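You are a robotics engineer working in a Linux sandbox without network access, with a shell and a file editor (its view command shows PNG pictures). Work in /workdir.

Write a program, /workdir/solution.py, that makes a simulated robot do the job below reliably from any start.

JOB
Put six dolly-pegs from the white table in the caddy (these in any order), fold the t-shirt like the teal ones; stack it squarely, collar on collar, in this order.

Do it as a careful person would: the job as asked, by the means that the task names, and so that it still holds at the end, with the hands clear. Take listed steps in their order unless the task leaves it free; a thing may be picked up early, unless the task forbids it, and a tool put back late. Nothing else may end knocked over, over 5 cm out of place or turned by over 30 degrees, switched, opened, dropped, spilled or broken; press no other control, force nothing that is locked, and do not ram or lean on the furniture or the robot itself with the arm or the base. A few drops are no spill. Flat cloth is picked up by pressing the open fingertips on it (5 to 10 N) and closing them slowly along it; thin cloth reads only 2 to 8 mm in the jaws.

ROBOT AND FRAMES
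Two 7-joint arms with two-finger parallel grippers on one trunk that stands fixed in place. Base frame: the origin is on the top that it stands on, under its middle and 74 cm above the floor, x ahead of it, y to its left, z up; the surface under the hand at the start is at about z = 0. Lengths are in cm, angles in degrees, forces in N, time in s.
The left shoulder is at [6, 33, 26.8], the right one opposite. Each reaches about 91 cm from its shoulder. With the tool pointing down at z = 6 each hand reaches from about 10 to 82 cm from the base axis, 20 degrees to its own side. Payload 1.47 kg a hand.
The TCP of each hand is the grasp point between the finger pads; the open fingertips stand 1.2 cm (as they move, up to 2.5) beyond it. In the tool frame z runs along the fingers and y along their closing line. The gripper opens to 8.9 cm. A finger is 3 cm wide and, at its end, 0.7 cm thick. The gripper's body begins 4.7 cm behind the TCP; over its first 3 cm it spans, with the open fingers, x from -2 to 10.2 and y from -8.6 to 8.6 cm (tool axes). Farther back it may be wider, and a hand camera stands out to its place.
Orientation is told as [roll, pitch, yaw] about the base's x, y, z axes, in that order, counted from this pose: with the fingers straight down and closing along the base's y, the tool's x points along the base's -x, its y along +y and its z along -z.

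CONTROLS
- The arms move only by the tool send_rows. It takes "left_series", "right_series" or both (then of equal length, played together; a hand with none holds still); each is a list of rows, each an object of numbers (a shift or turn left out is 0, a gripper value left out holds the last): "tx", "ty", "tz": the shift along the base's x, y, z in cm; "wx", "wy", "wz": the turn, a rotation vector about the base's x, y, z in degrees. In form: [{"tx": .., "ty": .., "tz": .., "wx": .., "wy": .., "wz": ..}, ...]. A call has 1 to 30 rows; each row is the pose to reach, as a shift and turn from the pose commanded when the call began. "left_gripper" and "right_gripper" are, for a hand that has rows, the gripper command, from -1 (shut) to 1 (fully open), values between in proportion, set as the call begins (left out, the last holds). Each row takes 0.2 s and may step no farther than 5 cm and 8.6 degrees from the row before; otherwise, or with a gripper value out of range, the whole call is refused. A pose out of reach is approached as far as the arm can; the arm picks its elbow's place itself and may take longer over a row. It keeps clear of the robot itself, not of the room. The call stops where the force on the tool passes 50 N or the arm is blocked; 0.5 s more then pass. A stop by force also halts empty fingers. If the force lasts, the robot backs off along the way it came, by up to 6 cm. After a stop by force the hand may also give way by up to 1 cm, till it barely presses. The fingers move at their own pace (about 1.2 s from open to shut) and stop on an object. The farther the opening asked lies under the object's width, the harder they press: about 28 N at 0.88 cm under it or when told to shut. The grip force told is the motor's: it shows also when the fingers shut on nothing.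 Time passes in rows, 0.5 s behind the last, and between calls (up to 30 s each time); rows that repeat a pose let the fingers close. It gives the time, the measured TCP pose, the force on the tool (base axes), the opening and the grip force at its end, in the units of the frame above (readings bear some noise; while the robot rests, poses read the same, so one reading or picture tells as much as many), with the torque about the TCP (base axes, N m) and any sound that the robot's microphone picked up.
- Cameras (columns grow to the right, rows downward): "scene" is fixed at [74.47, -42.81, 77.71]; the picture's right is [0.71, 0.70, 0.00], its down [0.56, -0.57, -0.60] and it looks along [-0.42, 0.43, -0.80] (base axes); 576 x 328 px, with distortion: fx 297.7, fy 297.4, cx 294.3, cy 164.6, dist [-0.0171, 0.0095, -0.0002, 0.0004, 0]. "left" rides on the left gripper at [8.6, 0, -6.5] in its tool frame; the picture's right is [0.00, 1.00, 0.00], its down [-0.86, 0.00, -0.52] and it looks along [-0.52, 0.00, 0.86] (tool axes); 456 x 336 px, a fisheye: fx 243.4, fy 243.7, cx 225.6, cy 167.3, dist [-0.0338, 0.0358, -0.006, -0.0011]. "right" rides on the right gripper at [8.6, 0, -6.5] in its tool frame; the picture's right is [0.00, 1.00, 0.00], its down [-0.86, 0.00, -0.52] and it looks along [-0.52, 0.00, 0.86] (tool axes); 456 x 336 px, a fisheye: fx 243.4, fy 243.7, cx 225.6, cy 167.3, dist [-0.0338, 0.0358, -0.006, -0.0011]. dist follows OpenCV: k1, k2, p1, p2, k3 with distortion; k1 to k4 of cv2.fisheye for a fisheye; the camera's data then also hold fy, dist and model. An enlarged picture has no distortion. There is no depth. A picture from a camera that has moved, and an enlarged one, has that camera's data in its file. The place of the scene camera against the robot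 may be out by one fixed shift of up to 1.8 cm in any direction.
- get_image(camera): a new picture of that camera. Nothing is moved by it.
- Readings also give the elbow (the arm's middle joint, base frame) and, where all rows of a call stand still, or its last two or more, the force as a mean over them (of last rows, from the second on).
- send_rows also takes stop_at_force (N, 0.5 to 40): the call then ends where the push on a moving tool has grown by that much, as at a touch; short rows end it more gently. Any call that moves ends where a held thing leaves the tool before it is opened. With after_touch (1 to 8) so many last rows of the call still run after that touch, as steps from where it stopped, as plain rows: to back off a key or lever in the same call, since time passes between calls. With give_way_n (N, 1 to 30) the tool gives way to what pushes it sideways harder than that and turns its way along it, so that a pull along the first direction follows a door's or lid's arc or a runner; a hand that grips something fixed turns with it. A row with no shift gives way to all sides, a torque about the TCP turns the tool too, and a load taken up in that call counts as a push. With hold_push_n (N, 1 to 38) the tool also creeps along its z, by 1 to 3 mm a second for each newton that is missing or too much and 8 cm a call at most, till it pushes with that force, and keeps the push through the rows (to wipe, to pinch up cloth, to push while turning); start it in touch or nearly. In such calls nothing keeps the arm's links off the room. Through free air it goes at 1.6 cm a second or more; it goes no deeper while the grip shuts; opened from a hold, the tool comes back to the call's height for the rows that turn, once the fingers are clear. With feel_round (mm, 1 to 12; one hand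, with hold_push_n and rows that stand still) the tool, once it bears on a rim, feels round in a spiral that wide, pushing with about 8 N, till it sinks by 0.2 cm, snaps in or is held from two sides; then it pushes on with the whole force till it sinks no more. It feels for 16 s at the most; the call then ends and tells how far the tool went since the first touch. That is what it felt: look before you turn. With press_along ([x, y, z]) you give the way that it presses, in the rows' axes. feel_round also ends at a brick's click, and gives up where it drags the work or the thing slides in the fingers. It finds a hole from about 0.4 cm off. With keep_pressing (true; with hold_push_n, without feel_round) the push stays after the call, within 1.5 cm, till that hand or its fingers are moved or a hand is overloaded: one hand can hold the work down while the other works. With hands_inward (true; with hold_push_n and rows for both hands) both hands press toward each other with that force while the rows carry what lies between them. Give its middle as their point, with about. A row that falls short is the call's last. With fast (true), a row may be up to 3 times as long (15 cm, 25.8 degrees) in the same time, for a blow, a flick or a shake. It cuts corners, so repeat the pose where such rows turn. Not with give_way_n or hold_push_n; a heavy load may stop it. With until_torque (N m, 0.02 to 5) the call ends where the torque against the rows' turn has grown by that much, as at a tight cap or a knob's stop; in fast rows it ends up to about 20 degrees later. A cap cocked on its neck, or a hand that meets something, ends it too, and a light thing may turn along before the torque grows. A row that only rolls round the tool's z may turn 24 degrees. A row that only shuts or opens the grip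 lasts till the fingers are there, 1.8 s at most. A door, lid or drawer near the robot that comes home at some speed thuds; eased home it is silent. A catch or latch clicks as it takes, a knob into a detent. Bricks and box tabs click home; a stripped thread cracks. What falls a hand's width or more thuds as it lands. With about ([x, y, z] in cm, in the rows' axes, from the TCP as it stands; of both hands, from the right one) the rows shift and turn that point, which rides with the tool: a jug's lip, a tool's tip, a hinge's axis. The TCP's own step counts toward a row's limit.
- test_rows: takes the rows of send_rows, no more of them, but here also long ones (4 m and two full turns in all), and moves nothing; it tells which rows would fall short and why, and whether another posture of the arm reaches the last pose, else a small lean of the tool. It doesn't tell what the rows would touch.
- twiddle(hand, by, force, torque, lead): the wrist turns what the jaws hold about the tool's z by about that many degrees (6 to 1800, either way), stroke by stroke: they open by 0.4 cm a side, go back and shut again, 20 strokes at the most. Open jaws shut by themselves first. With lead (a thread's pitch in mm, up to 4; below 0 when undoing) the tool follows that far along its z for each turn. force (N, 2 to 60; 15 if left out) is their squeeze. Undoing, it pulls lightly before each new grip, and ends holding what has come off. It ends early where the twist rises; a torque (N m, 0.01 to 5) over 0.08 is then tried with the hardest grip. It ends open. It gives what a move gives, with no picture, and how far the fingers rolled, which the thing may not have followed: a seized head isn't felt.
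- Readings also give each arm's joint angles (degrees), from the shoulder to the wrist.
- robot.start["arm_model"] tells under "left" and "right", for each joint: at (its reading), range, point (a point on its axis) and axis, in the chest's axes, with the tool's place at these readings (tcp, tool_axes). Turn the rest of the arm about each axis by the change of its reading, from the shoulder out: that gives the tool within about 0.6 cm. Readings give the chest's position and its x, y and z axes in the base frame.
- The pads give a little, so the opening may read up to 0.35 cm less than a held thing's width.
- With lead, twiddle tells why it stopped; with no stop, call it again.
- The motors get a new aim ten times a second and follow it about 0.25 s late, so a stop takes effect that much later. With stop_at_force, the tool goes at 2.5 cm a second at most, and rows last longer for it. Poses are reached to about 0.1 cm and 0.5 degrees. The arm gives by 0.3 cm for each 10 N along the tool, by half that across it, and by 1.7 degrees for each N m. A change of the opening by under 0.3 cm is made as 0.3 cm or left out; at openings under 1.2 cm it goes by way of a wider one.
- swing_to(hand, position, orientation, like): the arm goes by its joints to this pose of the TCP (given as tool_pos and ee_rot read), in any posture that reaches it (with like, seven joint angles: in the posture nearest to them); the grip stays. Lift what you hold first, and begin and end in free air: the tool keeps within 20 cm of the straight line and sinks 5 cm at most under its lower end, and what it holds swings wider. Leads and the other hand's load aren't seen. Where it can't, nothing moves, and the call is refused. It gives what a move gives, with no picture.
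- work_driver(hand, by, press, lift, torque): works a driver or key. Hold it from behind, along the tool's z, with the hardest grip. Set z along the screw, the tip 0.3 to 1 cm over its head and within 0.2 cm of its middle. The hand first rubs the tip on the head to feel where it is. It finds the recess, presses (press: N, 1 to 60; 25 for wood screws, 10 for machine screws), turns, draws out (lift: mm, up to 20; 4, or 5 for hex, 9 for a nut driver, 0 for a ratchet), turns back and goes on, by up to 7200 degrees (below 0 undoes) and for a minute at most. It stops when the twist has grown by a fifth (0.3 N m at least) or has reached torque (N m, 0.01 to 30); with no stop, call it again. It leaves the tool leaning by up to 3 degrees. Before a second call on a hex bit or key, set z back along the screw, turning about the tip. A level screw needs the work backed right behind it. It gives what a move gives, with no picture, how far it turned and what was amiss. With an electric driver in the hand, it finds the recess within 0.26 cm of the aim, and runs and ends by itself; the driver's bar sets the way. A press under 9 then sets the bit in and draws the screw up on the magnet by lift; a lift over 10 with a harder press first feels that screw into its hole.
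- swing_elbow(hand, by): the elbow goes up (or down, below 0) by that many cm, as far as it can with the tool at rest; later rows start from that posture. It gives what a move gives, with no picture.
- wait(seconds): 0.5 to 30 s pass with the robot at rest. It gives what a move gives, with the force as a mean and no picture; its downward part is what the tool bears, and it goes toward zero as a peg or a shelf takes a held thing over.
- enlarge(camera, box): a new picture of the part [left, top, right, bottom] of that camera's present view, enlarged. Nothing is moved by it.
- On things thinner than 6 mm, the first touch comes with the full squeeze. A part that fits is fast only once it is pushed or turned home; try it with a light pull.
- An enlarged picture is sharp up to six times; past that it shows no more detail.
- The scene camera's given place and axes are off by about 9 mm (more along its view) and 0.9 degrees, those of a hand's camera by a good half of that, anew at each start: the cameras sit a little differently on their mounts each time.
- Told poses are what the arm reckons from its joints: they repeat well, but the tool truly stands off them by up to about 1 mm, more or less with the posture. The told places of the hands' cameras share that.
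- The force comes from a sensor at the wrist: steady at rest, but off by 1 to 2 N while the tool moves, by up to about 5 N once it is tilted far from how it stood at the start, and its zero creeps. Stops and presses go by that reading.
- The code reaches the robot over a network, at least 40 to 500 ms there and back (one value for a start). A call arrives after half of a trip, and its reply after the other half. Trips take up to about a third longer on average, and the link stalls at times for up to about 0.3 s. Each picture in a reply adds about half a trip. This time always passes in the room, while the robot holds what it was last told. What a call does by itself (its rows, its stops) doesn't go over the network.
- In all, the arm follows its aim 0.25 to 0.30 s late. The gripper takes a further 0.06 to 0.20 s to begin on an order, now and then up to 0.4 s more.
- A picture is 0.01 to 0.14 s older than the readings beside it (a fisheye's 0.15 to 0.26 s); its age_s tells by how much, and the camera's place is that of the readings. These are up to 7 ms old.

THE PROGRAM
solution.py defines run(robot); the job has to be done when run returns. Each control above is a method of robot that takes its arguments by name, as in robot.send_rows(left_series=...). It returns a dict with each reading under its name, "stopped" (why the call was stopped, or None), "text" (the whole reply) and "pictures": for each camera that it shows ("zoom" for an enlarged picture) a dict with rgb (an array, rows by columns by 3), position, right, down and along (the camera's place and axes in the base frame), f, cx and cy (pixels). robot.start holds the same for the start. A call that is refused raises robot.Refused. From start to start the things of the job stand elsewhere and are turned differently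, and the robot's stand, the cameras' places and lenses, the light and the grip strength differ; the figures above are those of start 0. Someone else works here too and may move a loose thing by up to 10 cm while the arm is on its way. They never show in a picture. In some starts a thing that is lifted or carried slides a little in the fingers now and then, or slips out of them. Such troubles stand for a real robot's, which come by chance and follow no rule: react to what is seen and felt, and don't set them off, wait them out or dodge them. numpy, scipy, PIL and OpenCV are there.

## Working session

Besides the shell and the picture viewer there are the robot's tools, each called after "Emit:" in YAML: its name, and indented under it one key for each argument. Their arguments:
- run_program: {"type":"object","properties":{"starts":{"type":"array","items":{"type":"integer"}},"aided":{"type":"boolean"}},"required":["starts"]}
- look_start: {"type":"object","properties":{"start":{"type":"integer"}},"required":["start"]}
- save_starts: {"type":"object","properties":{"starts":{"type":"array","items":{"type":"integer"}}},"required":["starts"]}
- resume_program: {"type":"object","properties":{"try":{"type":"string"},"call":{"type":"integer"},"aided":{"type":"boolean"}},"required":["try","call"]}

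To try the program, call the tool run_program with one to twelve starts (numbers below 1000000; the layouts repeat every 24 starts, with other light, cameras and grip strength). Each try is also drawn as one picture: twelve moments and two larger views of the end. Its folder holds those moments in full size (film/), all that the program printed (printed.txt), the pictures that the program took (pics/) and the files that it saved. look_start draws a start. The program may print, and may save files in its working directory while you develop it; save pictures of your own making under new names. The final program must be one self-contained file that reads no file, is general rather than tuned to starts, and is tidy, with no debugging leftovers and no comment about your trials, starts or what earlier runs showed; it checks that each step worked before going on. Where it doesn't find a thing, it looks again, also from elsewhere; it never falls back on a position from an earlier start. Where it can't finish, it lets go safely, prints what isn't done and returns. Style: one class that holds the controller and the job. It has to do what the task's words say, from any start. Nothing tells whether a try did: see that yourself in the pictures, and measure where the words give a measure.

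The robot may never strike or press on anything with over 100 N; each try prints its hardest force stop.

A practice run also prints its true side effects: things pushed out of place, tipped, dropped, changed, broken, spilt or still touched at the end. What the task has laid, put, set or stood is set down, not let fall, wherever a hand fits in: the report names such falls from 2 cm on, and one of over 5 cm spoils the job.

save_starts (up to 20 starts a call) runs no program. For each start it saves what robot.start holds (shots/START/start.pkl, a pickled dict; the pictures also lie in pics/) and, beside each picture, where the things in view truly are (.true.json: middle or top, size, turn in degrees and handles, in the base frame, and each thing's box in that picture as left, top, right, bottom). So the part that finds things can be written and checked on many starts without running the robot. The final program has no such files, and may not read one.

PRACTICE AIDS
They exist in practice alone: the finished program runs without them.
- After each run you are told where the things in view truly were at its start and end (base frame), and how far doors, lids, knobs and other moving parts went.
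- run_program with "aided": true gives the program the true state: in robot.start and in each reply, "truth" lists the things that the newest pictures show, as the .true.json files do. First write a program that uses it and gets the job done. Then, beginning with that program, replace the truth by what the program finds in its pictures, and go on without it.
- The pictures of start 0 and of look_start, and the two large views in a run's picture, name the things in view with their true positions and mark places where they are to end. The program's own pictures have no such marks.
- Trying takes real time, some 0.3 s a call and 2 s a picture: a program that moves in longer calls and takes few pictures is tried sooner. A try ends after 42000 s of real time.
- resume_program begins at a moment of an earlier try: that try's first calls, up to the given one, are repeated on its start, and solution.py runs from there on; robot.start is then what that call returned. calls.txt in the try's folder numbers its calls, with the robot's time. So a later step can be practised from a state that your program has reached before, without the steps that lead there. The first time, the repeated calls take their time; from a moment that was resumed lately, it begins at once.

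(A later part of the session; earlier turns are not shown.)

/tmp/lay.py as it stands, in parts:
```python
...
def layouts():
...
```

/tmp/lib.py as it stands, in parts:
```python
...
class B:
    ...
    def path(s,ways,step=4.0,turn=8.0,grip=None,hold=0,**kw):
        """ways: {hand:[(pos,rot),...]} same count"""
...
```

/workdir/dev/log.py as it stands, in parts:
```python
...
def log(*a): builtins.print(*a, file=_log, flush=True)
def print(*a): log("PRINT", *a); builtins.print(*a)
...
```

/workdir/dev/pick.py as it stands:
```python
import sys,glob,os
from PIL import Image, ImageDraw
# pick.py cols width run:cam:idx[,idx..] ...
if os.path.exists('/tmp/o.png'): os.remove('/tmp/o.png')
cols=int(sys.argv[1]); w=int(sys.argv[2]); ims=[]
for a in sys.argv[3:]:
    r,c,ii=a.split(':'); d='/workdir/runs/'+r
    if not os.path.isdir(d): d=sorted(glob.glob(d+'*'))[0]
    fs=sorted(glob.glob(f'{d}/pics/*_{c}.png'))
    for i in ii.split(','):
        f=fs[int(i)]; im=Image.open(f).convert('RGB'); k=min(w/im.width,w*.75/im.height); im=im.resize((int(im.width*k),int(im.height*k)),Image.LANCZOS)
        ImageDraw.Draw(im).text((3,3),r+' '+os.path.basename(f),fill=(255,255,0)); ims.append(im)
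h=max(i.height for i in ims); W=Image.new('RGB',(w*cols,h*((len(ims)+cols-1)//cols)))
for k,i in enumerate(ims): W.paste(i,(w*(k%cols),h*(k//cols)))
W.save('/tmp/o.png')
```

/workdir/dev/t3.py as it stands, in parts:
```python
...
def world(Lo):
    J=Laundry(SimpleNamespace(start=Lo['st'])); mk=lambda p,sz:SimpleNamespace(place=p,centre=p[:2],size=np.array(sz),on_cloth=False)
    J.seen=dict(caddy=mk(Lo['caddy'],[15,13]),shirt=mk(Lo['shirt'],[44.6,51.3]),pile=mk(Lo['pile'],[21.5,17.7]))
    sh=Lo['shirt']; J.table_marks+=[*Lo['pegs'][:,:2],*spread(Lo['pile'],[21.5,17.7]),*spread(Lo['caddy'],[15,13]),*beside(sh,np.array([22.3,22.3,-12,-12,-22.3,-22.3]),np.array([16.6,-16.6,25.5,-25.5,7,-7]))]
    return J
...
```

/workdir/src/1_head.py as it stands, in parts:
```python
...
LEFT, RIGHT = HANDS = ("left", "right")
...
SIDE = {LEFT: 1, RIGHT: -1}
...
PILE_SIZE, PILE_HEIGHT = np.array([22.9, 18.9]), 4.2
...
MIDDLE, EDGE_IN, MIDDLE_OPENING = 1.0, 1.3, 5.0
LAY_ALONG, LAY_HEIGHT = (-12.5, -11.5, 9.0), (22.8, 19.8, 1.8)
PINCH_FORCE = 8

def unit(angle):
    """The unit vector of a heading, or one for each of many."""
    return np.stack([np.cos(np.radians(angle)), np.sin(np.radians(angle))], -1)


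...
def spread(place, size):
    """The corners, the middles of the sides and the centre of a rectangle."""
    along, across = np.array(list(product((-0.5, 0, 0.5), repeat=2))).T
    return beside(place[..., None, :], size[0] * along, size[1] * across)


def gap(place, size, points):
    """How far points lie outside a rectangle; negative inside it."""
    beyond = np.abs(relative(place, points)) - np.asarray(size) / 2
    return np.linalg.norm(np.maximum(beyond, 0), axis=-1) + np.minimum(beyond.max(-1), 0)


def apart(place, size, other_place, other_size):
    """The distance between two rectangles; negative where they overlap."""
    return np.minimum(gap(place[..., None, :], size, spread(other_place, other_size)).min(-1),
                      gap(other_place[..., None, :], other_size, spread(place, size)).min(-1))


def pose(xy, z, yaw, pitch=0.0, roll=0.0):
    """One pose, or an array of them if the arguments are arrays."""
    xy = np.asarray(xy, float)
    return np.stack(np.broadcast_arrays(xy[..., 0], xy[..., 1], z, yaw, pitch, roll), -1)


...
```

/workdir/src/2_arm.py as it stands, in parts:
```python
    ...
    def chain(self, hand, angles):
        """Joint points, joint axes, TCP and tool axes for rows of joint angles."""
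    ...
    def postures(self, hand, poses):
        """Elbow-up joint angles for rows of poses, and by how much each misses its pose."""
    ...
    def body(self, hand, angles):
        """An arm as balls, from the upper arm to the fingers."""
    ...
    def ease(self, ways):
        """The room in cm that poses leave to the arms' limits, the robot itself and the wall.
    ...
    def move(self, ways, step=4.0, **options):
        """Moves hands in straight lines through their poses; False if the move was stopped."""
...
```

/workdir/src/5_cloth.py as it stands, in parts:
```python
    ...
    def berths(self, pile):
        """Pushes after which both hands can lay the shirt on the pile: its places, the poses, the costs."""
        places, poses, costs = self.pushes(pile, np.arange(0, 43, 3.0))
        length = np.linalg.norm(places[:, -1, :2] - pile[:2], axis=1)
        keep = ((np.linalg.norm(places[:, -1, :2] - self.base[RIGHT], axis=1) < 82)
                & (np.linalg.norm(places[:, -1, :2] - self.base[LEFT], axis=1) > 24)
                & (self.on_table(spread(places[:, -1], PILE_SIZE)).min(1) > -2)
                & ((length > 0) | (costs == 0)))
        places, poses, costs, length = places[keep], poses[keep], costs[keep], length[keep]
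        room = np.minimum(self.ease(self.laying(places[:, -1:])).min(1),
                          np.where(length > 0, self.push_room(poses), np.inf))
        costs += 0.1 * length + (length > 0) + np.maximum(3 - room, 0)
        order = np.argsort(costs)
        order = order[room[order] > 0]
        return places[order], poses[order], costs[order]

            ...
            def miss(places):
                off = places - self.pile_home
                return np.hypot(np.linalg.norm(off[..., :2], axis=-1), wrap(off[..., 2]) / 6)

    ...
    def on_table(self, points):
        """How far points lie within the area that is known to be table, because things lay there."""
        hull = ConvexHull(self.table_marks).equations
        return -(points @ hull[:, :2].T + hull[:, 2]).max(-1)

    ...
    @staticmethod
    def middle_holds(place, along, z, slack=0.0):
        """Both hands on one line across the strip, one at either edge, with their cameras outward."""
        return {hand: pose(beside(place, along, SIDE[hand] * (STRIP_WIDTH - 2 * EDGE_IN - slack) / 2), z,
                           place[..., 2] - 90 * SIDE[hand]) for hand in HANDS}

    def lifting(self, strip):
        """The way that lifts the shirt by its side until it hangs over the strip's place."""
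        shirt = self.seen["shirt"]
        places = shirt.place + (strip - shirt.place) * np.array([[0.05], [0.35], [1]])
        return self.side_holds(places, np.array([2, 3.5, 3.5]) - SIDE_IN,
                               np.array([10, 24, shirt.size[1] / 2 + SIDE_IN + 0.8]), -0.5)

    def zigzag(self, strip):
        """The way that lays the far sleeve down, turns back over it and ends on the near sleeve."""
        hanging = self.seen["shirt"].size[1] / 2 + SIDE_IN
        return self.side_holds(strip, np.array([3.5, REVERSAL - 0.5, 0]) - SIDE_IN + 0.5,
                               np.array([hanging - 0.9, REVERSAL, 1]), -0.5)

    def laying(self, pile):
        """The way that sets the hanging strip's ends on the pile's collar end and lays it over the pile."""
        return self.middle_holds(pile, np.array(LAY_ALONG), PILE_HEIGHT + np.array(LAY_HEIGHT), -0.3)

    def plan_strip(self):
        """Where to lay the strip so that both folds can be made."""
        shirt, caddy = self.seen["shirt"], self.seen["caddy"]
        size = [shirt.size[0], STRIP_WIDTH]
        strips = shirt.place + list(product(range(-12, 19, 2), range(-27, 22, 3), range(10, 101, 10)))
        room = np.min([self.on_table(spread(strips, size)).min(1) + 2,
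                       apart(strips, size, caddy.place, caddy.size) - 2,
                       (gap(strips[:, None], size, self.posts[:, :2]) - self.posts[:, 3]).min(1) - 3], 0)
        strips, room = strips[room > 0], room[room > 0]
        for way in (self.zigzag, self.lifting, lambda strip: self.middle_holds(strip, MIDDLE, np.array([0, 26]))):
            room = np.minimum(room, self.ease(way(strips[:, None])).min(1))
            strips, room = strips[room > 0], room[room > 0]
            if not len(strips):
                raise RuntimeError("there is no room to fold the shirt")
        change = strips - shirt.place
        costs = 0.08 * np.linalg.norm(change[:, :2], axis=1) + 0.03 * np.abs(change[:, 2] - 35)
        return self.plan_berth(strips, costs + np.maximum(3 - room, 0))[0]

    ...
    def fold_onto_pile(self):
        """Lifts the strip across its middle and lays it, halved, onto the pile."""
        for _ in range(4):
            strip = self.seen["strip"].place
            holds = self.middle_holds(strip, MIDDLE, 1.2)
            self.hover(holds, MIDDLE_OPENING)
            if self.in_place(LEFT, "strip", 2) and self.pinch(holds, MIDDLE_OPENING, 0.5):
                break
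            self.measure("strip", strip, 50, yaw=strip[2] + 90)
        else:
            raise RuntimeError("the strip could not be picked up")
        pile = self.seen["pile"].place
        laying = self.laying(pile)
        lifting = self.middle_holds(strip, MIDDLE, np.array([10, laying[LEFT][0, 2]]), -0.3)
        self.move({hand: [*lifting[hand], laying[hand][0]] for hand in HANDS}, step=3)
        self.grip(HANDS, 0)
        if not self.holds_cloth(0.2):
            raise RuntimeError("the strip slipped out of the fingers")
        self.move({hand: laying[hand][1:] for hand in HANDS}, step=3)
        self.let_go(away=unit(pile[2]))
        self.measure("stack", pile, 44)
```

```bash
cd /workdir && ls src dev && cat > /tmp/d.py <<'EOF'
import sys; sys.path.insert(0,'/workdir/dev'); from t3 import *
Ls=layouts()
for s in (0,3,10,17,21):
    Lo=Ls[s]; J=world(Lo)
    places,poses,costs=J.berths(Lo['pile']); print(s,'berths',len(places), places[:5,-1].tolist() if 0 else places[:6,-1].round().tolist())
    if len(places): print('   y range',places[:,-1,1].min(),places[:,-1,1].max())
    got={}
    def pb(strips,c): got['s']=strips; got['c']=c; return [0]
    J.plan_berth=pb; J.plan_strip(); S=got['s']; print('  strips',len(S),S.min(0),S.max(0)); print(S[np.argsort(got['c'])[:8]].round().tolist())
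J=world(Ls[0])
print('lay ease by berth (rows y, cols x), heading 0')
for g in (0,-25,25):
  print('g',g)
  for y in range(20,50,4): print(y,np.array([J.ease(J.laying(np.array([x,y,g*1.]))).min() for x in range(28,58,4)]))
EOF
python3 /tmp/d.py
```

```text
dev:
base.py
base2.py
cam.py
e1.py
e2.py
e3.py
e4.py
e5.py
e6.py
e7.py
kin.py
lay.py
log.py
m1.py
mk.sh
mk2.sh
ov.py
pick.py
sheet.py
t3.py

src:
1_head.py
2_arm.py
3_eye.py
4_pegs.py
5_cloth.py
6_main.py
0 berths 2 [[52.0, 22.0, -5.0], [40.0, 22.0, -55.0]]
   y range 21.671658295198114 22.478888179676467
  strips 55 [31.  3. 10.] [43. 27. 60.]
[[39.0, 9.0, 30.0], [39.0, 12.0, 10.0], [39.0, 9.0, 40.0], [39.0, 9.0, 20.0], [39.0, 12.0, 20.0], [37.0, 9.0, 20.0], [41.0, 12.0, 40.0], [41.0, 12.0, 50.0]]
3 berths 2 [[53.0, 24.0, -17.0], [50.0, 24.0, -17.0]]
   y range 23.830462589744975 24.117255530865748
  strips 56 [38. -3. 10.] [ 54.  24. 100.]
[[44.0, 21.0, 30.0], [44.0, 24.0, 20.0], [42.0, 21.0, 20.0], [42.0, 18.0, 20.0], [44.0, 21.0, 40.0], [42.0, 24.0, 20.0], [44.0, 21.0, 20.0], [50.0, 6.0, 80.0]]
10 berths 0 []
  strips 64 [39. -2. 11.] [ 51.  25. 101.]
[[49.0, 7.0, 81.0], [47.0, 7.0, 81.0], [47.0, 10.0, 81.0], [47.0, 4.0, 81.0], [49.0, 4.0, 81.0], [43.0, 16.0, 51.0], [47.0, 4.0, 71.0], [47.0, 1.0, 81.0]]
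17 berths 93 [[31.0, 6.0, 9.0], [30.0, 3.0, -1.0], [28.0, 3.0, -1.0], [32.0, 2.0, -1.0], [33.0, 5.0, 9.0], [35.0, 2.0, -1.0]]
   y range -7.43721241098654 10.620006966179563
  strips 1 [32.  3. 49.] [32.  3. 49.]
[[32.0, 3.0, 49.0]]
21 berths 88 [[28.0, 5.0, 0.0], [28.0, 2.0, 1.0], [30.0, 2.0, 1.0], [36.0, 5.0, 13.0], [33.0, 2.0, 1.0], [30.0, 5.0, 0.0]]
   y range -4.493603196568436 10.899852511544989
  strips 1 [31.  3. 50.] [31.  3. 50.]
[[31.0, 3.0, 50.0]]
lay ease by berth (rows y, cols x), heading 0
g 0
20 [-12. -12. -11.  -9.  -6.  -3.   1.  -3.]
24 [-15. -14. -12. -10.  -7.  -3.  -3.  -4.]
28 [-14. -13. -12.  -9.  -7.  -3.  -4.  -6.]
32 [-10. -11. -10.  -8.  -5.  -4.  -6.  -8.]
36 [ -5.  -7.  -7.  -6.  -4.  -7.  -8. -10.]
40 [ -4.  -4.  -4.  -6.  -7.  -8. -10. -11.]
44 [ -5.  -5.  -6.  -7.  -9. -10. -12. -14.]
48 [ -6.  -7.  -8. -10. -11. -12. -13. -18.]
g -25
20 [-14. -12.  -9.  -6.  -3.  -1.  -1.   1.]
24 [-13. -11.  -9.  -6.  -3.  -1.  -1.  -1.]
28 [-11.  -9.  -7.  -5.  -2.  -2.  -4.  -7.]
32 [-7. -7. -5. -3. -2. -5. -5. -5.]
36 [-3. -6. -5. -5. -5. -5. -6. -8.]
40 [ -5.  -5.  -5.  -6.  -7.  -8.  -9. -10.]
44 [ -7.  -8.  -8.  -9. -10. -11. -12. -14.]
48 [-10. -11. -11. -12. -13. -14. -15. -17.]
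g 25
20 [-3. -6. -7. -6. -4. -2. -4. -6.]
24 [ -9. -11. -11.  -9.  -7.  -4.  -6.  -8.]
28 [-14. -14. -13. -11.  -8.  -6.  -7.  -9.]
32 [-15. -15. -13. -11.  -8.  -8.  -9. -11.]
36 [-11. -12. -12. -10.  -8. -10. -11. -13.]
40 [ -5.  -8.  -9.  -9. -10. -11. -14. -17.]
44 [ -7.  -8.  -9. -11. -12. -14. -17. -19.]
48 [ -9. -10. -11. -13. -15. -19. -19. -21.]
```

```bash
cd /workdir && cat > /tmp/d.py <<'EOF'
import sys; sys.path.insert(0,'/workdir/dev'); from t3 import *
Ls=layouts(); J=world(Ls[0])
def terms(ways):
    B=[]
    for hand,poses in ways.items():
        poses=poses.reshape(-1,6); a,miss=J.postures(hand,poses); balls,radii=J.body(hand,a); B.append(balls)
        tp=np.linalg.norm(balls[:,5:,None]-J.posts[:,:3],axis=3)
        for i in range(len(poses)): print('  ',hand[0],poses[i,:4],'q',a[i],'miss %.1f elbowx %.1f posts %.1f'%(miss[i],balls[i,1,0],(tp[i]-radii[5:,None]-J.posts[:,3]).min()))
    if len(B)==2: print('   apart',(np.linalg.norm(B[0][:,:,None]-B[1][:,None],axis=3)-radii-radii[:,None]).min((1,2)))
if __name__=='__main__':
  for P in ([42,22,0],[48,32,0],[44,36,-25],[38,34,-27]):
    print(P); terms(J.laying(np.array(P,float)))
  for z in (6,27):
    print('z',z,[(r,J.postures('right',pose(J.base['right']+r*unit(50),z,90)[None])[0][0,3].round()) for r in range(64,86,2)])
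EOF
python3 /tmp/d.py; grep -h 'elbow' runs/009_start10/printed.txt | head -2; python3 dev/pick.py 2 700 011_start0:scene:0 011_start21:scene:0 011_start0:left:3 011_start21:left:3
```

```text
[42, 22, 0]
   l [ 30.  30.  27. -90.] q [  8. -49.   0. 145.   0.  84.  98.] miss 0.0 elbowx -16.0 posts 12.6
   l [ 30.  30.  24. -90.] q [  7. -47.   0. 149.   0.  78.  97.] miss 0.0 elbowx -15.4 posts 11.1
   l [ 51.  30.   6. -90.] q [  4.   9.   0. 132.   0.  39.  94.] miss 0.0 elbowx 10.7 posts 19.0
   r [30. 14. 27. 90.] q [ 64.   9.   0.  94.  -0.  76. 154.] miss 0.0 elbowx 8.1 posts 13.0
   r [30. 14. 24. 90.] q [ 63.  11.   0.  98.  -0.  72. 153.] miss 0.0 elbowx 8.5 posts 13.7
   r [51. 14.  6. 90.] q [ 46.  44.   0.  77.  -0.  59. 136.] miss 0.0 elbowx 20.1 posts 29.1
   apart [1. 1. 1.]
[48, 32, 0]
   l [ 36.  40.  27. -90.] q [-13. -35.   0. 137.   0.  78.  77.] miss 0.0 elbowx -10.3 posts 15.5
   l [ 36.  40.  24. -90.] q [-13. -32.   0. 140.   0.  72.  77.] miss 0.0 elbowx -9.4 posts 14.4
   l [ 57.  40.   6. -90.] q [ -8.  19.   0. 117.   0.  43.  82.] miss 0.0 elbowx 15.6 posts 24.0
   r [36. 24. 27. 90.] q [ 63.  39.   0.  51.  -0.  90. 153.] miss 0.0 elbowx 14.5 posts 18.8
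   r [36. 24. 24. 90.] q [ 62.  39.   0.  56.  -0.  85. 152.] miss 0.0 elbowx 14.6 posts 19.4
   r [57. 24.  6. 90.] q [ 48.  73.   0.  27.  -0.  79. 138.] miss 4.0 elbowx 24.6 posts 32.5
   apart [1. 1. 4.]
[44, 36, -25]
   l [  36.   48.   27. -115.] q [-27. -28.   0. 132.   0.  76.  38.] miss 0.0 elbowx -6.1 posts 17.4
   l [  37.   48.   24. -115.] q [-26. -26.   0. 136.   0.  70.  39.] miss 0.0 elbowx -5.6 posts 16.2
   l [  55.   39.    6. -115.] q [ -7.  17.   0. 121.   0.  42.  58.] miss 0.0 elbowx 14.4 posts 22.8
   r [29. 34. 27. 65.] q [  71.   59.    0.   18.   -0.  101. -174.] miss 3.9 elbowx 14.3 posts 11.9
   r [30. 34. 24. 65.] q [  70.   61.    0.   18.   -0.   99. -175.] miss 3.0 elbowx 14.8 posts 12.6
   r [49. 25.  6. 65.] q [ 54.  73.   0.  25.  -0.  82. 169.] miss 0.0 elbowx 22.7 posts 29.3
   apart [3. 3. 1.]
[38, 34, -27]
   l [  30.   47.   27. -117.] q [-29. -40.   0. 140.   0.  80.  34.] miss 0.0 elbowx -10.3 posts 14.4
   l [  31.   46.   24. -117.] q [-28. -38.   0. 144.   0.  74.  35.] miss 0.0 elbowx -10.1 posts 13.0
   l [  50.   37.    6. -117.] q [ -5.   7.   0. 135.   0.  38.  58.] miss 0.0 elbowx 9.6 posts 17.9
   r [23. 33. 27. 63.] q [  75.   60.    0.   14.   -0.  105. -168.] miss 1.4 elbowx 12.5 posts 7.1
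   r [24. 32. 24. 63.] q [  74.   56.    0.   25.   -0.   98. -169.] miss 0.0 elbowx 12.6 posts 7.6
   r [42. 23.  6. 63.] q [ 57.  48.   0.  70.  -0.  62. 174.] miss 0.0 elbowx 17.9 posts 23.9
   apart [ 0. -0.  1.]
z 6 [(64, np.float64(81.0)), (66, np.float64(73.0)), (68, np.float64(64.0)), (70, np.float64(53.0)), (72, np.float64(31.0)), (74, np.float64(28.0)), (76, np.float64(27.0)), (78, np.float64(26.0)), (80, np.float64(25.0)), (82, np.float64(25.0)), (84, np.float64(24.0))]
z 27 [(64, np.float64(53.0)), (66, np.float64(35.0)), (68, np.float64(17.0)), (70, np.float64(18.0)), (72, np.float64(18.0)), (74, np.float64(18.0)), (76, np.float64(18.0)), (78, np.float64(18.0)), (80, np.float64(18.0)), (82, np.float64(18.0)), (84, np.float64(18.0))]
```

View /tmp/o.png

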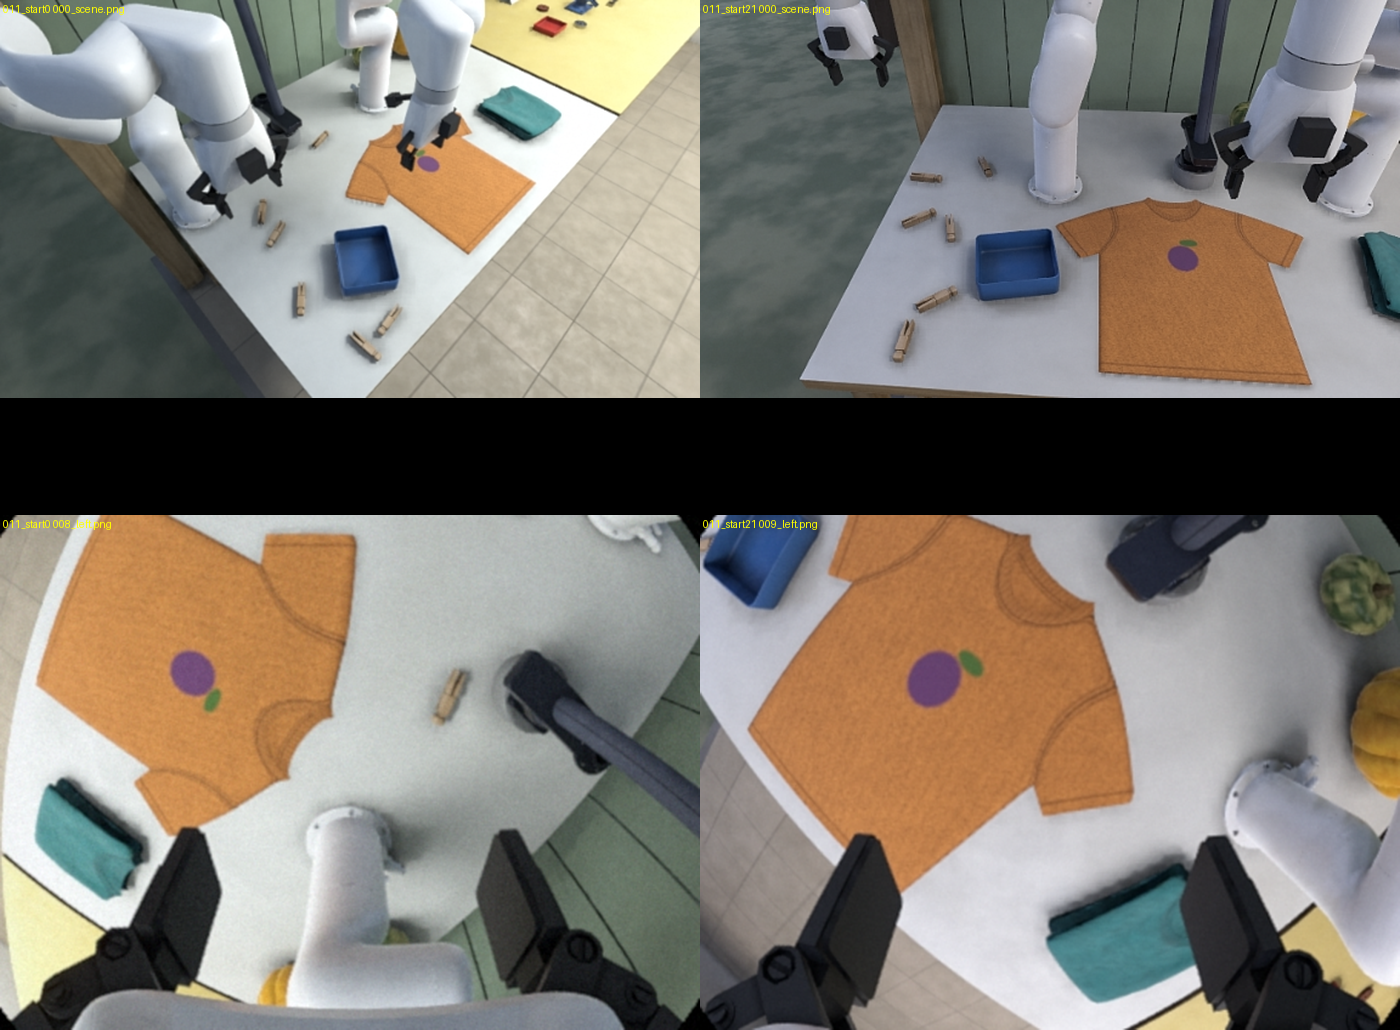

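```bash
cd /workdir && cat > /tmp/d2.py <<'EOF'
import sys,re; sys.path.insert(0,'/workdir/dev'); from t3 import *
Ls=layouts(); J=world(Ls[0])
for d in sorted(glob.glob('/workdir/runs/011_*')):
    last={}; ok={'left':[], 'right':[]}; blocked=[]
    for ln in open(d+'/log.txt'):
        m=re.match(r'\s+swing (\w+) .*?\] (ok|FAILED).*\[([^\]]*)\] (STOP.*)?$',ln.rstrip('\n'))
        if not m: continue
        h=m[1]; q=np.array(m[3].split(),float)
        if len(q)!=7: continue
        if m[4] and 'stopped ('+h in m[4] and m[2]!='ok':
            if not blocked or blocked[-1][0]!=round(q[0]/15): blocked.append((round(q[0]/15),J.chain(h,q[None])[0][0,2].round().tolist(),m[4][42:60]))
        elif m[2]=='ok' and h in last:
            e=J.chain(h,np.linspace(last[h],q,20))[0][:,2]; ok[h].append(e[e[:,0].argmin()])
        last[h]=q
    print(d[-8:],[ (h,min(v,key=lambda e:e[0]).round().tolist()) for h,v in ok.items()],[b[1:] for b in blocked][:3])
EOF
python3 /tmp/d2.py
```

```text
1_start0 [('left', [-9.0, 44.0, 49.0]), ('right', [-21.0, -27.0, 37.0])] [([-21.0, -27.0, 37.0], 'cked (forearm on s')]
_start12 [('left', [-9.0, 45.0, 49.0]), ('right', [-9.0, -44.0, 49.0])] [([-13.0, -13.0, 37.0], 'cked (forearm on s')]
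_start14 [('left', [-9.0, 45.0, 49.0]), ('right', [-21.0, -31.0, 37.0])] []
_start17 [('left', [-5.0, 46.0, 50.0]), ('right', [-21.0, -31.0, 37.0])] []
_start19 [('left', [-11.0, 41.0, 49.0]), ('right', [-21.0, -27.0, 37.0])] [([-21.0, -27.0, 37.0], 'cked (forearm on s')]
_start21 [('left', [-6.0, 46.0, 51.0]), ('right', [-21.0, -31.0, 37.0])] []
1_start3 [('left', [-9.0, 45.0, 49.0]), ('right', [-9.0, -44.0, 49.0])] [([-13.0, -13.0, 37.0], 'cked (forearm on s')]
1_start4 [('left', [-9.0, 45.0, 49.0]), ('right', [-12.0, -47.0, 45.0])] [([-10.0, -55.0, 38.0], 'cked; the commande')]
1_start5 [('left', [-9.0, 43.0, 49.0]), ('right', [-10.0, -43.0, 50.0])] [([-21.0, -29.0, 37.0], 'cked (forearm on s')]
1_start7 [('left', [-9.0, 45.0, 49.0]), ('right', [-12.0, -50.0, 43.0])] [([-10.0, -56.0, 34.0], 'cked (upper arm on'), ([-12.0, -55.0, 35.0], 'cked (upper arm on'), ([-11.0, -57.0, 29.0], 'cked (upper arm on')]
1_start8 [('left', [-11.0, 41.0, 49.0]), ('right', [-21.0, -27.0, 37.0])] [([-21.0, -27.0, 37.0], 'cked (forearm on s')]
1_start9 [('left', [-9.0, 45.0, 49.0]), ('right', [-13.0, -14.0, 37.0])] [([-13.0, -13.0, 37.0], 'cked (forearm on s')]
```

```bash
cd /workdir && cat > /tmp/d3.py <<'EOF'
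import sys; sys.path.insert(0,'/workdir/dev'); from t3 import *
Ls=layouts(); J=world(Ls[0])
def lay(P,lean,roll0=0,roll1=0):
    w=J.laying(P)
    for h in HANDS:
        w[h][...,4]=-lean
    return w
xs=np.arange(28,58,3)
for lean in (20,30,45):
  print('lean',lean,'x',xs)
  for y in range(18,54,3):
    print('%2d'%y,' | '.join(''.join('%2s'%(min(int(e),9) if e>0 else '.') for e in J.ease(lay(np.array([[[x,y,g*1.]] for x in xs]),lean)).min(1)) for g in (-30,-15,0,15,30,45)))
EOF
python3 /tmp/d3.py
```

```text
lean 20 x [28 31 34 37 40 43 46 49 52 55]
18  . . . . . . . . . . |  . . . . . . . 2 5 7 |  . . . . . . . . 0 3 |  . . . . . . . . . . |  . . . . . . . . . . |  . . . . . . . . . .
21  . . . . 0 0 . . . . |  . . . . . . 0 3 5 6 |  . . . . . . . . 0 3 |  . . . . . . . . . . |  . . . . . . . . . . |  . . . . . . . . . .
24  . . . . 1 0 . . . . |  . . . . . . 1 3 4 5 |  . . . . . . . . 1 2 |  . . . . . . . . . . |  . . . . . . . . . . |  . . . . . . . . . .
27  . . . 1 2 1 0 . . . |  . . . . . 0 1 3 4 4 |  . . . . . . . 0 2 . |  . . . . . . . . . . |  . . . . . . . . . . |  . . . . . . . . . .
30  . . . . 1 1 0 . . . |  . . . . . 0 1 2 3 4 |  . . . . . . . 1 . . |  . . . . . . . . . . |  . . . . . . . . . . |  . . . . . . . . . .
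33  . . . . 0 1 0 . . . |  0 . . . . . 0 1 2 0 |  1 . . . . 0 1 0 . . |  0 . . . . . . . . . |  . . . . . . . . . . |  . . . . . . . . . .
36  . . . . . 0 1 0 . . |  . . . . . . 0 1 0 . |  1 2 1 1 1 2 0 . . . |  3 1 . . . . . . . . |  . . . . . . . . . . |  . . . . . . . . . .
39  . . . . . . 0 . . . |  . . . . . . . 0 . . |  1 2 3 3 3 . . . . . |  5 3 1 . . . . . . . |  . . . . . . . . . . |  . . . . . . . . . .
42  . . . . . . . . . . |  . . . . . . . . . . |  . 1 2 2 . . . . . . |  2 . . . . . . . . . |  . . . . . . . . . . |  . . . . . . . . . .
45  . . . . . . . . . . |  . . . . . . . . . . |  . 1 0 . . . . . . . |  . . . . . . . . . . |  . . . . . . . . . . |  . . . . . . . . . .
48  . . . . . . . . . . |  . . . . . . . . . . |  0 . . . . . . . . . |  . . . . . . . . . . |  . . . . . . . . . . |  . . . . . . . . . .
51  . . . . . . . . . . |  . . . . . . . . . . |  . . . . . . . . . . |  . . . . . . . . . . |  . . . . . . . . . . |  . . . . . . . . . .
lean 30 x [28 31 34 37 40 43 46 49 52 55]
18  . . . 0 2 0 . . . . |  . . . . . . 2 4 7 9 |  . . . . . . . . 1 3 |  . . . . . . . . . . |  . . . . . . . . . . |  . . . . . . . . . .
21  . . . 1 3 1 . . . . |  . . . . . 0 3 5 8 9 |  . . . . . . . . 2 4 |  . . . . . . . . . . |  . . . . . . . . . . |  . . . . . . . . . .
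24  . 0 1 3 4 2 0 . . . |  . . . . 0 2 4 5 7 8 |  . . . . . . . 0 3 5 |  . . . . . . . . . . |  . . . . . . . . . . |  . . . . . . . . . .
27  0 0 3 5 4 2 1 . . . |  . . . . 0 1 3 4 6 7 |  0 . . . . . 0 2 4 3 |  . . . . . . . . . . |  . . . . . . . . . . |  . . . . . . . . . .
30  . 0 1 4 4 3 1 0 . . |  1 . . . . 1 2 3 5 6 |  2 1 0 0 0 1 2 4 4 . |  . 1 . . . . . . . . |  . . . . . . . . . . |  . . . . . . . . . .
33  . . . 1 3 3 2 0 . . |  1 0 . . . 0 1 3 4 5 |  3 3 2 2 2 3 4 4 1 . |  1 3 1 . . . . . . . |  . . 1 . . . . . . . |  . . . . . . . . . .
36  . . . . 1 2 2 1 . . |  . 0 . . . . 1 2 3 3 |  2 4 4 4 4 5 5 1 . . |  3 5 3 2 1 . . . . . |  . 0 . . . . . . . . |  . . . . . . . . . .
39  . . 0 . . 0 2 1 0 . |  . 0 . . . . 0 1 2 . |  1 3 5 6 6 5 1 . . . |  4 7 5 2 . . . . . . |  1 . . . . . . . . . |  . . . . . . . . . .
42  . . . . . . 0 1 0 . |  . . . . . . 0 1 . . |  0 2 4 5 4 1 . . . . |  4 4 1 . . . . . . . |  . . . . . . . . . . |  . . . . . . . . . .
45  . . . . . . . . . . |  . 0 . . . . . . . . |  . 2 4 3 . . . . . . |  2 . . . . . . . . . |  . . . . . . . . . . |  . . . . . . . . . .
48  . . . . . . . . . . |  . 0 . . . . . . . . |  . 2 1 . . . . . . . |  . . . . . . . . . . |  . . . . . . . . . . |  . . . . . . . . . .
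51  . . . . . . . . . . |  . . . . . . . . . . |  0 . . . . . . . . . |  . . . . . . . . . . |  . . . . . . . . . . |  . . . . . . . . . .
lean 45 x [28 31 34 37 40 43 46 49 52 55]
18  . . . 5 8 6 2 . 0 1 |  . . . 0 1 4 6 8 9 8 |  . . . . . . . 1 3 6 |  . . . . . . . . . . |  . . 0 . . . . . . . |  . . . . . . . . . .
21  . . . 5 8 8 4 0 . 0 |  0 0 . 2 3 5 7 9 9 8 |  . . . . . . 1 3 5 7 |  . . . . . . . . . 0 |  . . . . . . . . . . |  . . . . . . . . . .
24  . . . . 9 9 6 2 . . |  1 2 . 1 5 7 9 9 9 7 |  0 1 0 0 0 1 3 4 6 7 |  . . 0 . . . . . . . |  . . . . . . . . . . |  . . . . . . . . . .
27  . . . . 9 9 6 3 . . |  2 3 . 0 4 7 9 9 9 6 |  2 4 3 3 3 3 5 6 8 6 |  . . 2 0 . . . 0 . . |  . . 0 2 . . . . . . |  . . . . . . . . . .
30  . . . . . 9 7 4 1 . |  3 4 . . 3 6 9 9 8 5 |  2 5 5 5 5 5 6 8 7 4 |  0 1 3 3 2 1 1 1 . . |  . . 0 2 . . . . . . |  . . . . . . . . . .
33  . . . . . 9 7 5 1 . |  2 3 0 . 1 4 7 9 7 3 |  2 4 6 7 7 7 8 7 5 1 |  2 3 5 5 4 4 2 . . . |  . . 1 2 . . . . . . |  . . . . . . . . . .
36  . . . . . . 7 4 . . |  0 1 1 . 0 3 5 7 5 1 |  2 4 6 8 9 9 7 5 2 . |  4 6 7 7 5 3 . . . . |  0 1 2 . . . . . . . |  . . . . . . . . . .
39  . . . . . . 6 2 . . |  . . 1 . . 1 4 6 4 . |  2 4 6 7 9 7 5 3 . . |  6 8 7 5 3 . . . . . |  2 1 . . . . . . . . |  . . . . . . . . . .
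42  . . . . . . 5 0 . . |  . . 1 . . 0 2 4 1 . |  0 3 5 7 7 5 3 . . . |  5 7 5 2 . . . . . . |  0 . . . . . . . . . |  . . . . . . . . . .
45  . . . . . . 3 . . . |  . . 1 . . . 1 3 . . |  . 2 4 7 5 2 . . . . |  4 4 2 . . . . . . . |  . . . . . . . . . . |  . . . . . . . . . .
48  . . . . 0 . . . . . |  . . 1 . . . 0 0 . . |  . 1 4 4 2 . . . . . |  3 0 . . . . . . . . |  . . . . . . . . . . |  . . . . . . . . . .
51  . . . . . . . . . . |  . . 0 . . . . . . . |  0 2 3 0 . . . . . . |  . . . . . . . . . . |  . . . . . . . . . . |  . . . . . . . . . .
```

```bash
cd /workdir && python3 - <<'EOF'
def sub(f,a,b,c=1):
    s=open(f).read(); assert a in s,(f,a); open(f,'w').write(s.replace(a,b,c))
f='src/5_cloth.py'
sub(f,'def middle_holds(place, along, z, slack=0.0):','def middle_holds(place, along, z, slack=0.0, lean=0.0):')
sub(f,'place[..., 2] - 90 * SIDE[hand]) for hand','place[..., 2] - 90 * SIDE[hand], -lean) for hand')
sub(f,'np.array(LAY_HEIGHT), -0.3)','np.array(LAY_HEIGHT), -0.3, LEAN)')
sub(f,'''lambda strip: self.middle_holds(strip, MIDDLE, np.array([0, 26]))):''','''self.picking):''')
sub(f,'''    def laying(self, pile):''','''    def picking(self, strip):
        """The way that lifts the strip by its middle; the wrists lean outward as it rises."""
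        return self.middle_holds(strip, MIDDLE, np.array([1.2, 10, PILE_HEIGHT + LAY_HEIGHT[0]]),
                                 np.array([0, -0.3, -0.3]), LEAN * np.array([0, 0.4, 1]))

    def laying(self, pile):''')
sub(f,'''        lifting = self.middle_holds(strip, MIDDLE, np.array([10, laying[LEFT][0, 2]]), -0.3)
        self.move({hand: [*lifting[hand], laying[hand][0]] for hand in HANDS}, step=3)''','''        self.move({hand: [*picking[hand][1:], laying[hand][0]] for hand in HANDS}, step=3)''')
sub(f,'''            holds = self.middle_holds(strip, MIDDLE, 1.2)
''','''            picking = self.picking(strip)
            holds = {hand: picking[hand][0] for hand in HANDS}
''')
sub(f,'''axis=1) < 82)''','''axis=1) < 90)''')
sub(f,'''axis=1) > 24)''','''axis=1) > 22)''')
sub('src/1_head.py','PINCH_FORCE = 8','PINCH_FORCE, LEAN = 8, 30')
EOF
python3 dev/t3.py
```

```text
0 shirt [41. 24. -0.] strip [41. 18. 10.] pile [44. 63. -5.] berth [40. 45. -5.] gap 6.1 ease grip 5.9 lift 3.3 zig 1.6 lay 2.9 push 4.5 back 0.0 t 1.6 1.0
1 shirt [47. 16. -3.] strip [41. 16.  7.] pile [37. 59. 25.] berth [40. 41.  3.] gap 5.6 ease grip 5.3 lift 2.2 zig 1.3 lay 3.6 push 8.7 back 0.0 t 1.7 1.0
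2 shirt [41. 24. -0.] strip [41. 18. 10.] pile [43. 63.  7.] berth [42. 45. -7.] gap 5.5 ease grip 5.9 lift 3.3 zig 1.6 lay 2.4 push 7.3 back 0.0 t 1.2 0.8
3 there is no room to fold the shirt onto the pile
4 there is no room to fold the shirt onto the pile
5 there is no room to fold the shirt onto the pile
6 shirt [39. 24. -1.] strip [43.  3. 69.] pile [ 38.  62. -12.] berth [36. 45.  2.] gap 8.4 ease grip 6.3 lift 7.2 zig 3.7 lay 3.4 push 3.4 back 0.0 t 1.6 0.9
7 shirt [46. 23. -1.] strip [44. 23. 19.] pile [33. 67. 18.] berth [30. 46. 10.] gap 6.7 ease grip 3.7 lift 1.1 zig 1.8 lay 3.0 push 6.6 back 1.5 t 1.9 0.8
8 shirt [43. 24.  2.] strip [43. -0. 62.] pile [37. 64. 18.] berth [38. 46. -4.] gap 12.3 ease grip 6.0 lift 4.4 zig 2.5 lay 3.1 push 6.7 back 0.0 t 2.0 0.8
9 shirt [40. 19. -3.] strip [48. -5. 67.] pile [53. 63. 29.] berth [53. 33. -7.] gap 5.1 ease grip 7.3 lift 3.3 zig 0.1 lay 4.3 push 8.5 back 0.0 t 1.9 0.6
10 shirt [41. 25.  1.] strip [41. 19. 11.] pile [35. 65. 10.] berth [38. 44.  2.] gap 5.0 ease grip 5.7 lift 3.8 zig 1.4 lay 3.7 push 6.4 back 0.0 t 1.4 0.9
11 shirt [46. 19. -0.] strip [42. 19. 10.] pile [42. 64. -9.] berth [36. 44. -1.] gap 5.2 ease grip 5.7 lift 2.3 zig 0.9 lay 4.9 push 3.1 back 0.0 t 1.7 0.9
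12 shirt [46. 19. -0.] strip [42.  4. 70.] pile [57. 56.  2.] berth [ 56.  38. -20.] gap 4.6 ease grip 5.7 lift 7.3 zig 2.5 lay 1.4 push 3.1 back 0.0 t 1.8 0.7
13 there is no room to fold the shirt onto the pile
14 shirt [35. 16.  3.] strip [41.  1. 73.] pile [31. 63.  0.] berth [32. 48.  0.] gap 13.7 ease grip 4.8 lift 6.1 zig 1.1 lay 2.9 push 3.6 back 0.0 t 1.1 0.9
15 shirt [46. 19. -0.] strip [42. 16. 10.] pile [ 47.  58. -20.] berth [44. 43. -8.] gap 5.1 ease grip 5.7 lift 0.6 zig 2.4 lay 3.1 push 4.4 back 0.0 t 1.7 1.0
16 shirt [40. 19.  1.] strip [46. -2. 61.] pile [47. 62. 27.] berth [47. 38. -2.] gap 6.7 ease grip 8.7 lift 3.4 zig 1.8 lay 3.2 push 10.8 back 0.0 t 1.7 0.6
17 there is no room to fold the shirt
19 shirt [ 39.  20. -10.] strip [41. -1. 60.] pile [27. 65. 26.] berth [30. 47.  4.] gap 15.6 ease grip 5.1 lift 2.7 zig 2.2 lay 2.8 push 5.5 back 0.0 t 1.7 0.8
20 shirt [46. 19. -0.] strip [42. 16. 10.] pile [49. 60.  2.] berth [43. 43. -5.] gap 5.0 ease grip 5.7 lift 0.7 zig 2.4 lay 3.4 push 4.7 back 0.0 t 1.4 0.9
21 there is no room to fold the shirt
```

```bash
cd /workdir && cat > /tmp/d4.py <<'EOF'
import sys; sys.path.insert(0,'/tmp'); from d import *
for s in (3,4,5,13):
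    Lo=Ls[s]; J=world(Lo)
    places,poses,costs=J.berths(Lo['pile']); print(s,Lo['pile'],'berths',len(places), places[:8,-1].round().tolist())
    got={}
    def pb(strips,c): got['s']=strips; got['c']=c; return [0]
    J.plan_berth=pb; J.plan_strip(); S=got['s']; print('  strips',len(S)); print('  ',S[np.argsort(S[:,1])[:12]].round().tolist())
import d
for s,strips in ((21,([31,-3,30],[31,0,50],[35,-6,70],[33,-9,10])),(5,([43,3,30],[45,0,50],[43,9,10]))):
  J=d.J=world(Ls[s])
  for st in strips:
    st=np.array(st,float); print(s,st,'table',J.on_table(spread(st,[44.6,18])).min().round(1),'caddy',apart(st,[44.6,18],J.seen['caddy'].place,[15,13]).round(1),'posts',(gap(st,[44.6,18],J.posts[:,:2])-J.posts[:,3]).min().round(1),J.ease(J.lifting(st)),J.ease(J.zigzag(st)),J.ease(J.picking(st)))
d.J=world(Ls[21]); terms(d.J.zigzag(np.array([31,-3,30.])))
d.J=world(Ls[5]); terms(d.J.zigzag(np.array([43,3,30.])))
EOF
python3 /tmp/d4.py
```

```text
3 [47. 64. 33.] berths 50 [[46.0, 38.0, 1.0], [49.0, 35.0, -3.0], [44.0, 38.0, 1.0], [52.0, 32.0, -7.0], [47.0, 35.0, -3.0], [50.0, 32.0, -7.0], [45.0, 35.0, -3.0], [54.0, 30.0, -10.0]]
  strips 9
   [[42.0, 18.0, 10.0], [40.0, 21.0, 10.0], [44.0, 21.0, 20.0], [44.0, 24.0, 20.0], [42.0, 27.0, 20.0], [44.0, 27.0, 20.0], [44.0, 30.0, 30.0], [40.0, 33.0, 30.0], [38.0, 33.0, 30.0]]
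4 [ 53.  60. -15.] berths 0 []
  strips 21
   [[42.0, -2.0, 61.0], [44.0, -2.0, 71.0], [44.0, -2.0, 61.0], [46.0, -2.0, 61.0], [48.0, -2.0, 61.0], [44.0, 1.0, 71.0], [44.0, 1.0, 61.0], [40.0, 1.0, 71.0], [42.0, 1.0, 61.0], [46.0, 1.0, 61.0], [42.0, 1.0, 71.0], [42.0, 4.0, 71.0]]
5 [49. 63. 33.] berths 34 [[51.0, 34.0, -3.0], [46.0, 37.0, 1.0], [49.0, 34.0, -3.0], [52.0, 31.0, -7.0], [47.0, 34.0, -3.0], [50.0, 31.0, -7.0], [45.0, 34.0, -3.0], [48.0, 31.0, -7.0]]
  strips 7
   [[41.0, 3.0, 70.0], [43.0, 3.0, 60.0], [43.0, 3.0, 70.0], [41.0, 18.0, 10.0], [41.0, 21.0, 10.0], [41.0, 27.0, 20.0], [39.0, 33.0, 30.0]]
13 [55. 63. -7.] berths 0 []
  strips 7
   [[43.0, 19.0, 12.0], [41.0, 22.0, 12.0], [43.0, 25.0, 22.0], [45.0, 25.0, 22.0], [41.0, 28.0, 22.0], [43.0, 28.0, 22.0], [45.0, 28.0, 22.0]]
21 [31. -3. 30.] table -1.4 caddy 13.7 posts 3.6 [1. 4. 0.] [ 0.  3. -4.] [-0.  1. -0.]
21 [31.  0. 50.] table 0.9 caddy 9.7 posts 7.9 [ 1.  3. -2.] [-2.  1.  1.] [2. 4. 2.]
21 [35. -6. 70.] table 1.9 caddy 0.3 posts 10.8 [ 1. -3. -2.] [-3. -5.  6.] [4. 9. 8.]
21 [33. -9. 10.] table -3.1 caddy 12.5 posts 3.0 [ 1.  4. -5.] [ -5.   4. -11.] [ 4.  5. -1.]
5 [43.  3. 30.] table -3.6 caddy 11.0 posts 11.2 [ 7.  9. -2.] [-1. 11.  6.] [ 4. 10. -1.]
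5 [45.  0. 50.] table -2.8 caddy 0.7 posts 18.9 [8. 9. 1.] [3. 5. 9.] [-1. -1. -1.]
5 [43.  9. 10.] table -3.7 caddy 21.5 posts 13.7 [ 7.  6. -5.] [-3.  6.  9.] [ 4. 10.  2.]
   l [ 51.   3.  34. 210.] q [34. 15.  0. 76.  0. 89. 64.] miss 0.0 elbowx 12.3 posts 29.2
   l [ 44.  16.  19. 210.] q [ 24.  -9.   0. 129.   0.  60.  54.] miss 0.0 elbowx 1.7 posts 19.0
   l [ 53.  -0.   1. 210.] q [ 35.  35.   0. 102.   0.  43.  65.] miss 0.0 elbowx 19.7 posts 28.9
   r [ 18. -17.  34. 210.] q [ 54. -53.   0. 135.   0.  98.  24.] miss 0.0 elbowx -7.7 posts 13.9
   r [ 10.  -4.  19. 210.] q [ 81. -34.   0. 150.   0.  64.  51.] miss 0.0 elbowx 3.6 posts 3.4
   r [ 20. -20.   1. 210.] q [ 44. -35.   0. 181.   0.  31.  14.] miss 3.8 elbowx -6.0 posts -0.8
   apart [20. 20. 18.]
   l [ 63.   9.  34. 210.] q [ 23.  42.   0.  34.  -0. 104.  53.] miss 0.0 elbowx 23.9 posts 38.9
   l [ 56.  22.  19. 210.] q [ 13.   9.   0. 109.  -0.  63.  43.] miss 0.0 elbowx 10.2 posts 25.8
   l [ 65.   6.   1. 210.] q [25. 48.  0. 78. -0. 53. 55.] miss 0.0 elbowx 25.9 posts 34.8
   r [ 30. -11.  34. 210.] q [ 43. -28.   0. 121.   0.  87.  13.] miss 0.0 elbowx -4.2 posts 20.7
   r [ 22.   2.  19. 210.] q [ 65. -14.   0. 134.   0.  60.  35.] miss 0.0 elbowx 3.0 posts 12.0
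   r [ 32. -14.   1. 210.] q [ 37.  -3.   0. 159.   0.  24.   7.] miss 0.0 elbowx 4.7 posts 8.8
   apart [18. 16. 20.]
```

```bash
cd /workdir && cat > /tmp/d4.py <<'EOF'
import sys; sys.path.insert(0,'/tmp'); from d import *
import d
np.set_printoptions(precision=0,suppress=True)
d.J=J=world(Ls[21]); terms(J.picking(np.array([31,-3,30.])))
d.J=J=world(Ls[5]); terms(J.picking(np.array([45,0,50.])));terms(J.picking(np.array([43,3,30.]))); terms(J.zigzag(np.array([43,9,10.]))); terms(J.zigzag(np.array([41,18,10.])))
EOF
python3 /tmp/d4.py
```

```text
   l [ 28.   4.   1. -60.] q [ 53.   3.   0. 151.   0.  26. 173.] miss 0.0 elbowx 6.9 posts 12.0
   l [ 28.   4.  10. -60.] q [ 52. -20.   0. 159.   3.  28. 169.] miss 0.0 elbowx -0.1 posts 8.0
   l [ 28.   4.  27. -60.] q [ 50. -50.   0. 157.   7.  43. 166.] miss 0.0 elbowx -8.3 posts 8.2
   r [ 36.  -9.   1. 120.] q [ 39.   6.   0. 148.   0.  27.  99.] miss 0.0 elbowx 8.3 posts 13.4
   r [ 36.  -9.  10. 120.] q [ 32.  -8.   0. 145.  17.  44.  80.] miss 0.0 elbowx 2.6 posts 13.7
   r [ 36.  -9.  27. 120.] q [ 19. -18.   0. 128.  30.  78.  71.] miss 0.0 elbowx -2.3 posts 19.1
   apart [ 1.  7. 14.]
   l [ 40.   6.   1. -40.] q [ 39.  13.   0. 137.   0.  30. 175.] miss 1.4 elbowx 11.3 posts 17.6
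   l [ 40.   6.  10. -40.] q [ 39.  -6.   0. 146.   1.  28. 175.] miss 1.2 elbowx 3.8 posts 13.4
   l [ 40.   6.  27. -40.] q [ 39. -32.   0. 148.   1.  35. 175.] miss 1.0 elbowx -6.2 posts 11.9
   r [ 52.  -4.   1. 140.] q [ 32.  29.   0. 112.   0.  39.  72.] miss 0.0 elbowx 17.9 posts 25.9
   r [ 52.  -4.  10. 140.] q [ 28.  23.   0. 104.  13.  59.  60.] miss 0.0 elbowx 16.2 posts 27.9
   r [ 52.  -4.  27. 140.] q [19. 25.  0. 76. 26. 95. 58.] miss 0.0 elbowx 17.7 posts 34.0
   apart [ 1.  7. 13.]
   l [ 40.  10.   1. -60.] q [ 34.  10.   0. 142.  -0.  29. 154.] miss 0.0 elbowx 10.2 posts 15.7
   l [ 40.  10.  10. -60.] q [ 32.  -9.   0. 149.  11.  30. 143.] miss 0.0 elbowx 2.0 posts 12.1
   l [ 40.  10.  27. -60.] q [ 26. -34.   0. 147.  23.  44. 133.] miss 0.0 elbowx -8.9 posts 12.0
   r [ 48.  -3.   1. 120.] q [ 36.  25.   0. 119.   0.  37.  96.] miss 0.0 elbowx 16.0 posts 23.9
   r [ 48.  -3.  10. 120.] q [ 31.  15.   0. 116.  16.  50.  80.] miss 0.0 elbowx 12.6 posts 24.1
   r [ 48.  -3.  27. 120.] q [ 21.   8.   0. 100.  30.  79.  73.] miss 0.0 elbowx 9.9 posts 28.1
   apart [ 1.  7. 13.]
   l [ 64.   7.  34. 190.] q [ 24.  45.   0.  29.  -0. 106.  34.] miss 0.5 elbowx 25.0 posts 39.1
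   l [ 62.  22.  19. 190.] q [11. 19.  0. 95. -0. 66. 21.] miss 0.0 elbowx 15.3 posts 29.9
   l [ 65.   4.   1. 190.] q [26. 49.  0. 77. -0. 54. 36.] miss 0.0 elbowx 25.9 posts 35.1
   r [ 26.   1.  34. 190.] q [ 59. -16.   0. 111.   0.  85.  49.] miss 0.0 elbowx 1.9 posts 14.6
   r [ 24.  16.  19. 190.] q [ 70.   9.   0. 108.   0.  63.  60.] miss 0.0 elbowx 7.6 posts 9.5
   r [ 27.  -3.   1. 190.] q [ 56.   4.   0. 150.   0.  26.  46.] miss 0.0 elbowx 7.2 posts 12.2
   apart [ 9.  3. 14.]
   l [ 62.  16.  34. 190.] q [16. 25.  0. 61. -0. 94. 26.] miss 0.0 elbowx 18.0 posts 36.2
   l [ 60.  31.  19. 190.] q [  2.  13.   0. 103.  -0.  64.  12.] miss 0.0 elbowx 12.6 posts 27.6
   l [ 63.  13.   1. 190.] q [19. 39.  0. 95. -0. 46. 29.] miss 0.0 elbowx 23.4 posts 30.9
   r [ 24.  10.  34. 190.] q [67. -2.  0. 97.  0. 85. 57.] miss 0.0 elbowx 5.6 posts 11.2
   r [ 22.  25.  19. 190.] q [75. 25.  0. 86.  0. 69. 65.] miss 0.0 elbowx 9.3 posts 6.8
   r [ 25.   6.   1. 190.] q [ 65.  14.   0. 136.   0.  30.  55.] miss 0.0 elbowx 9.0 posts 10.8
   apart [ 6. -1. 12.]
```

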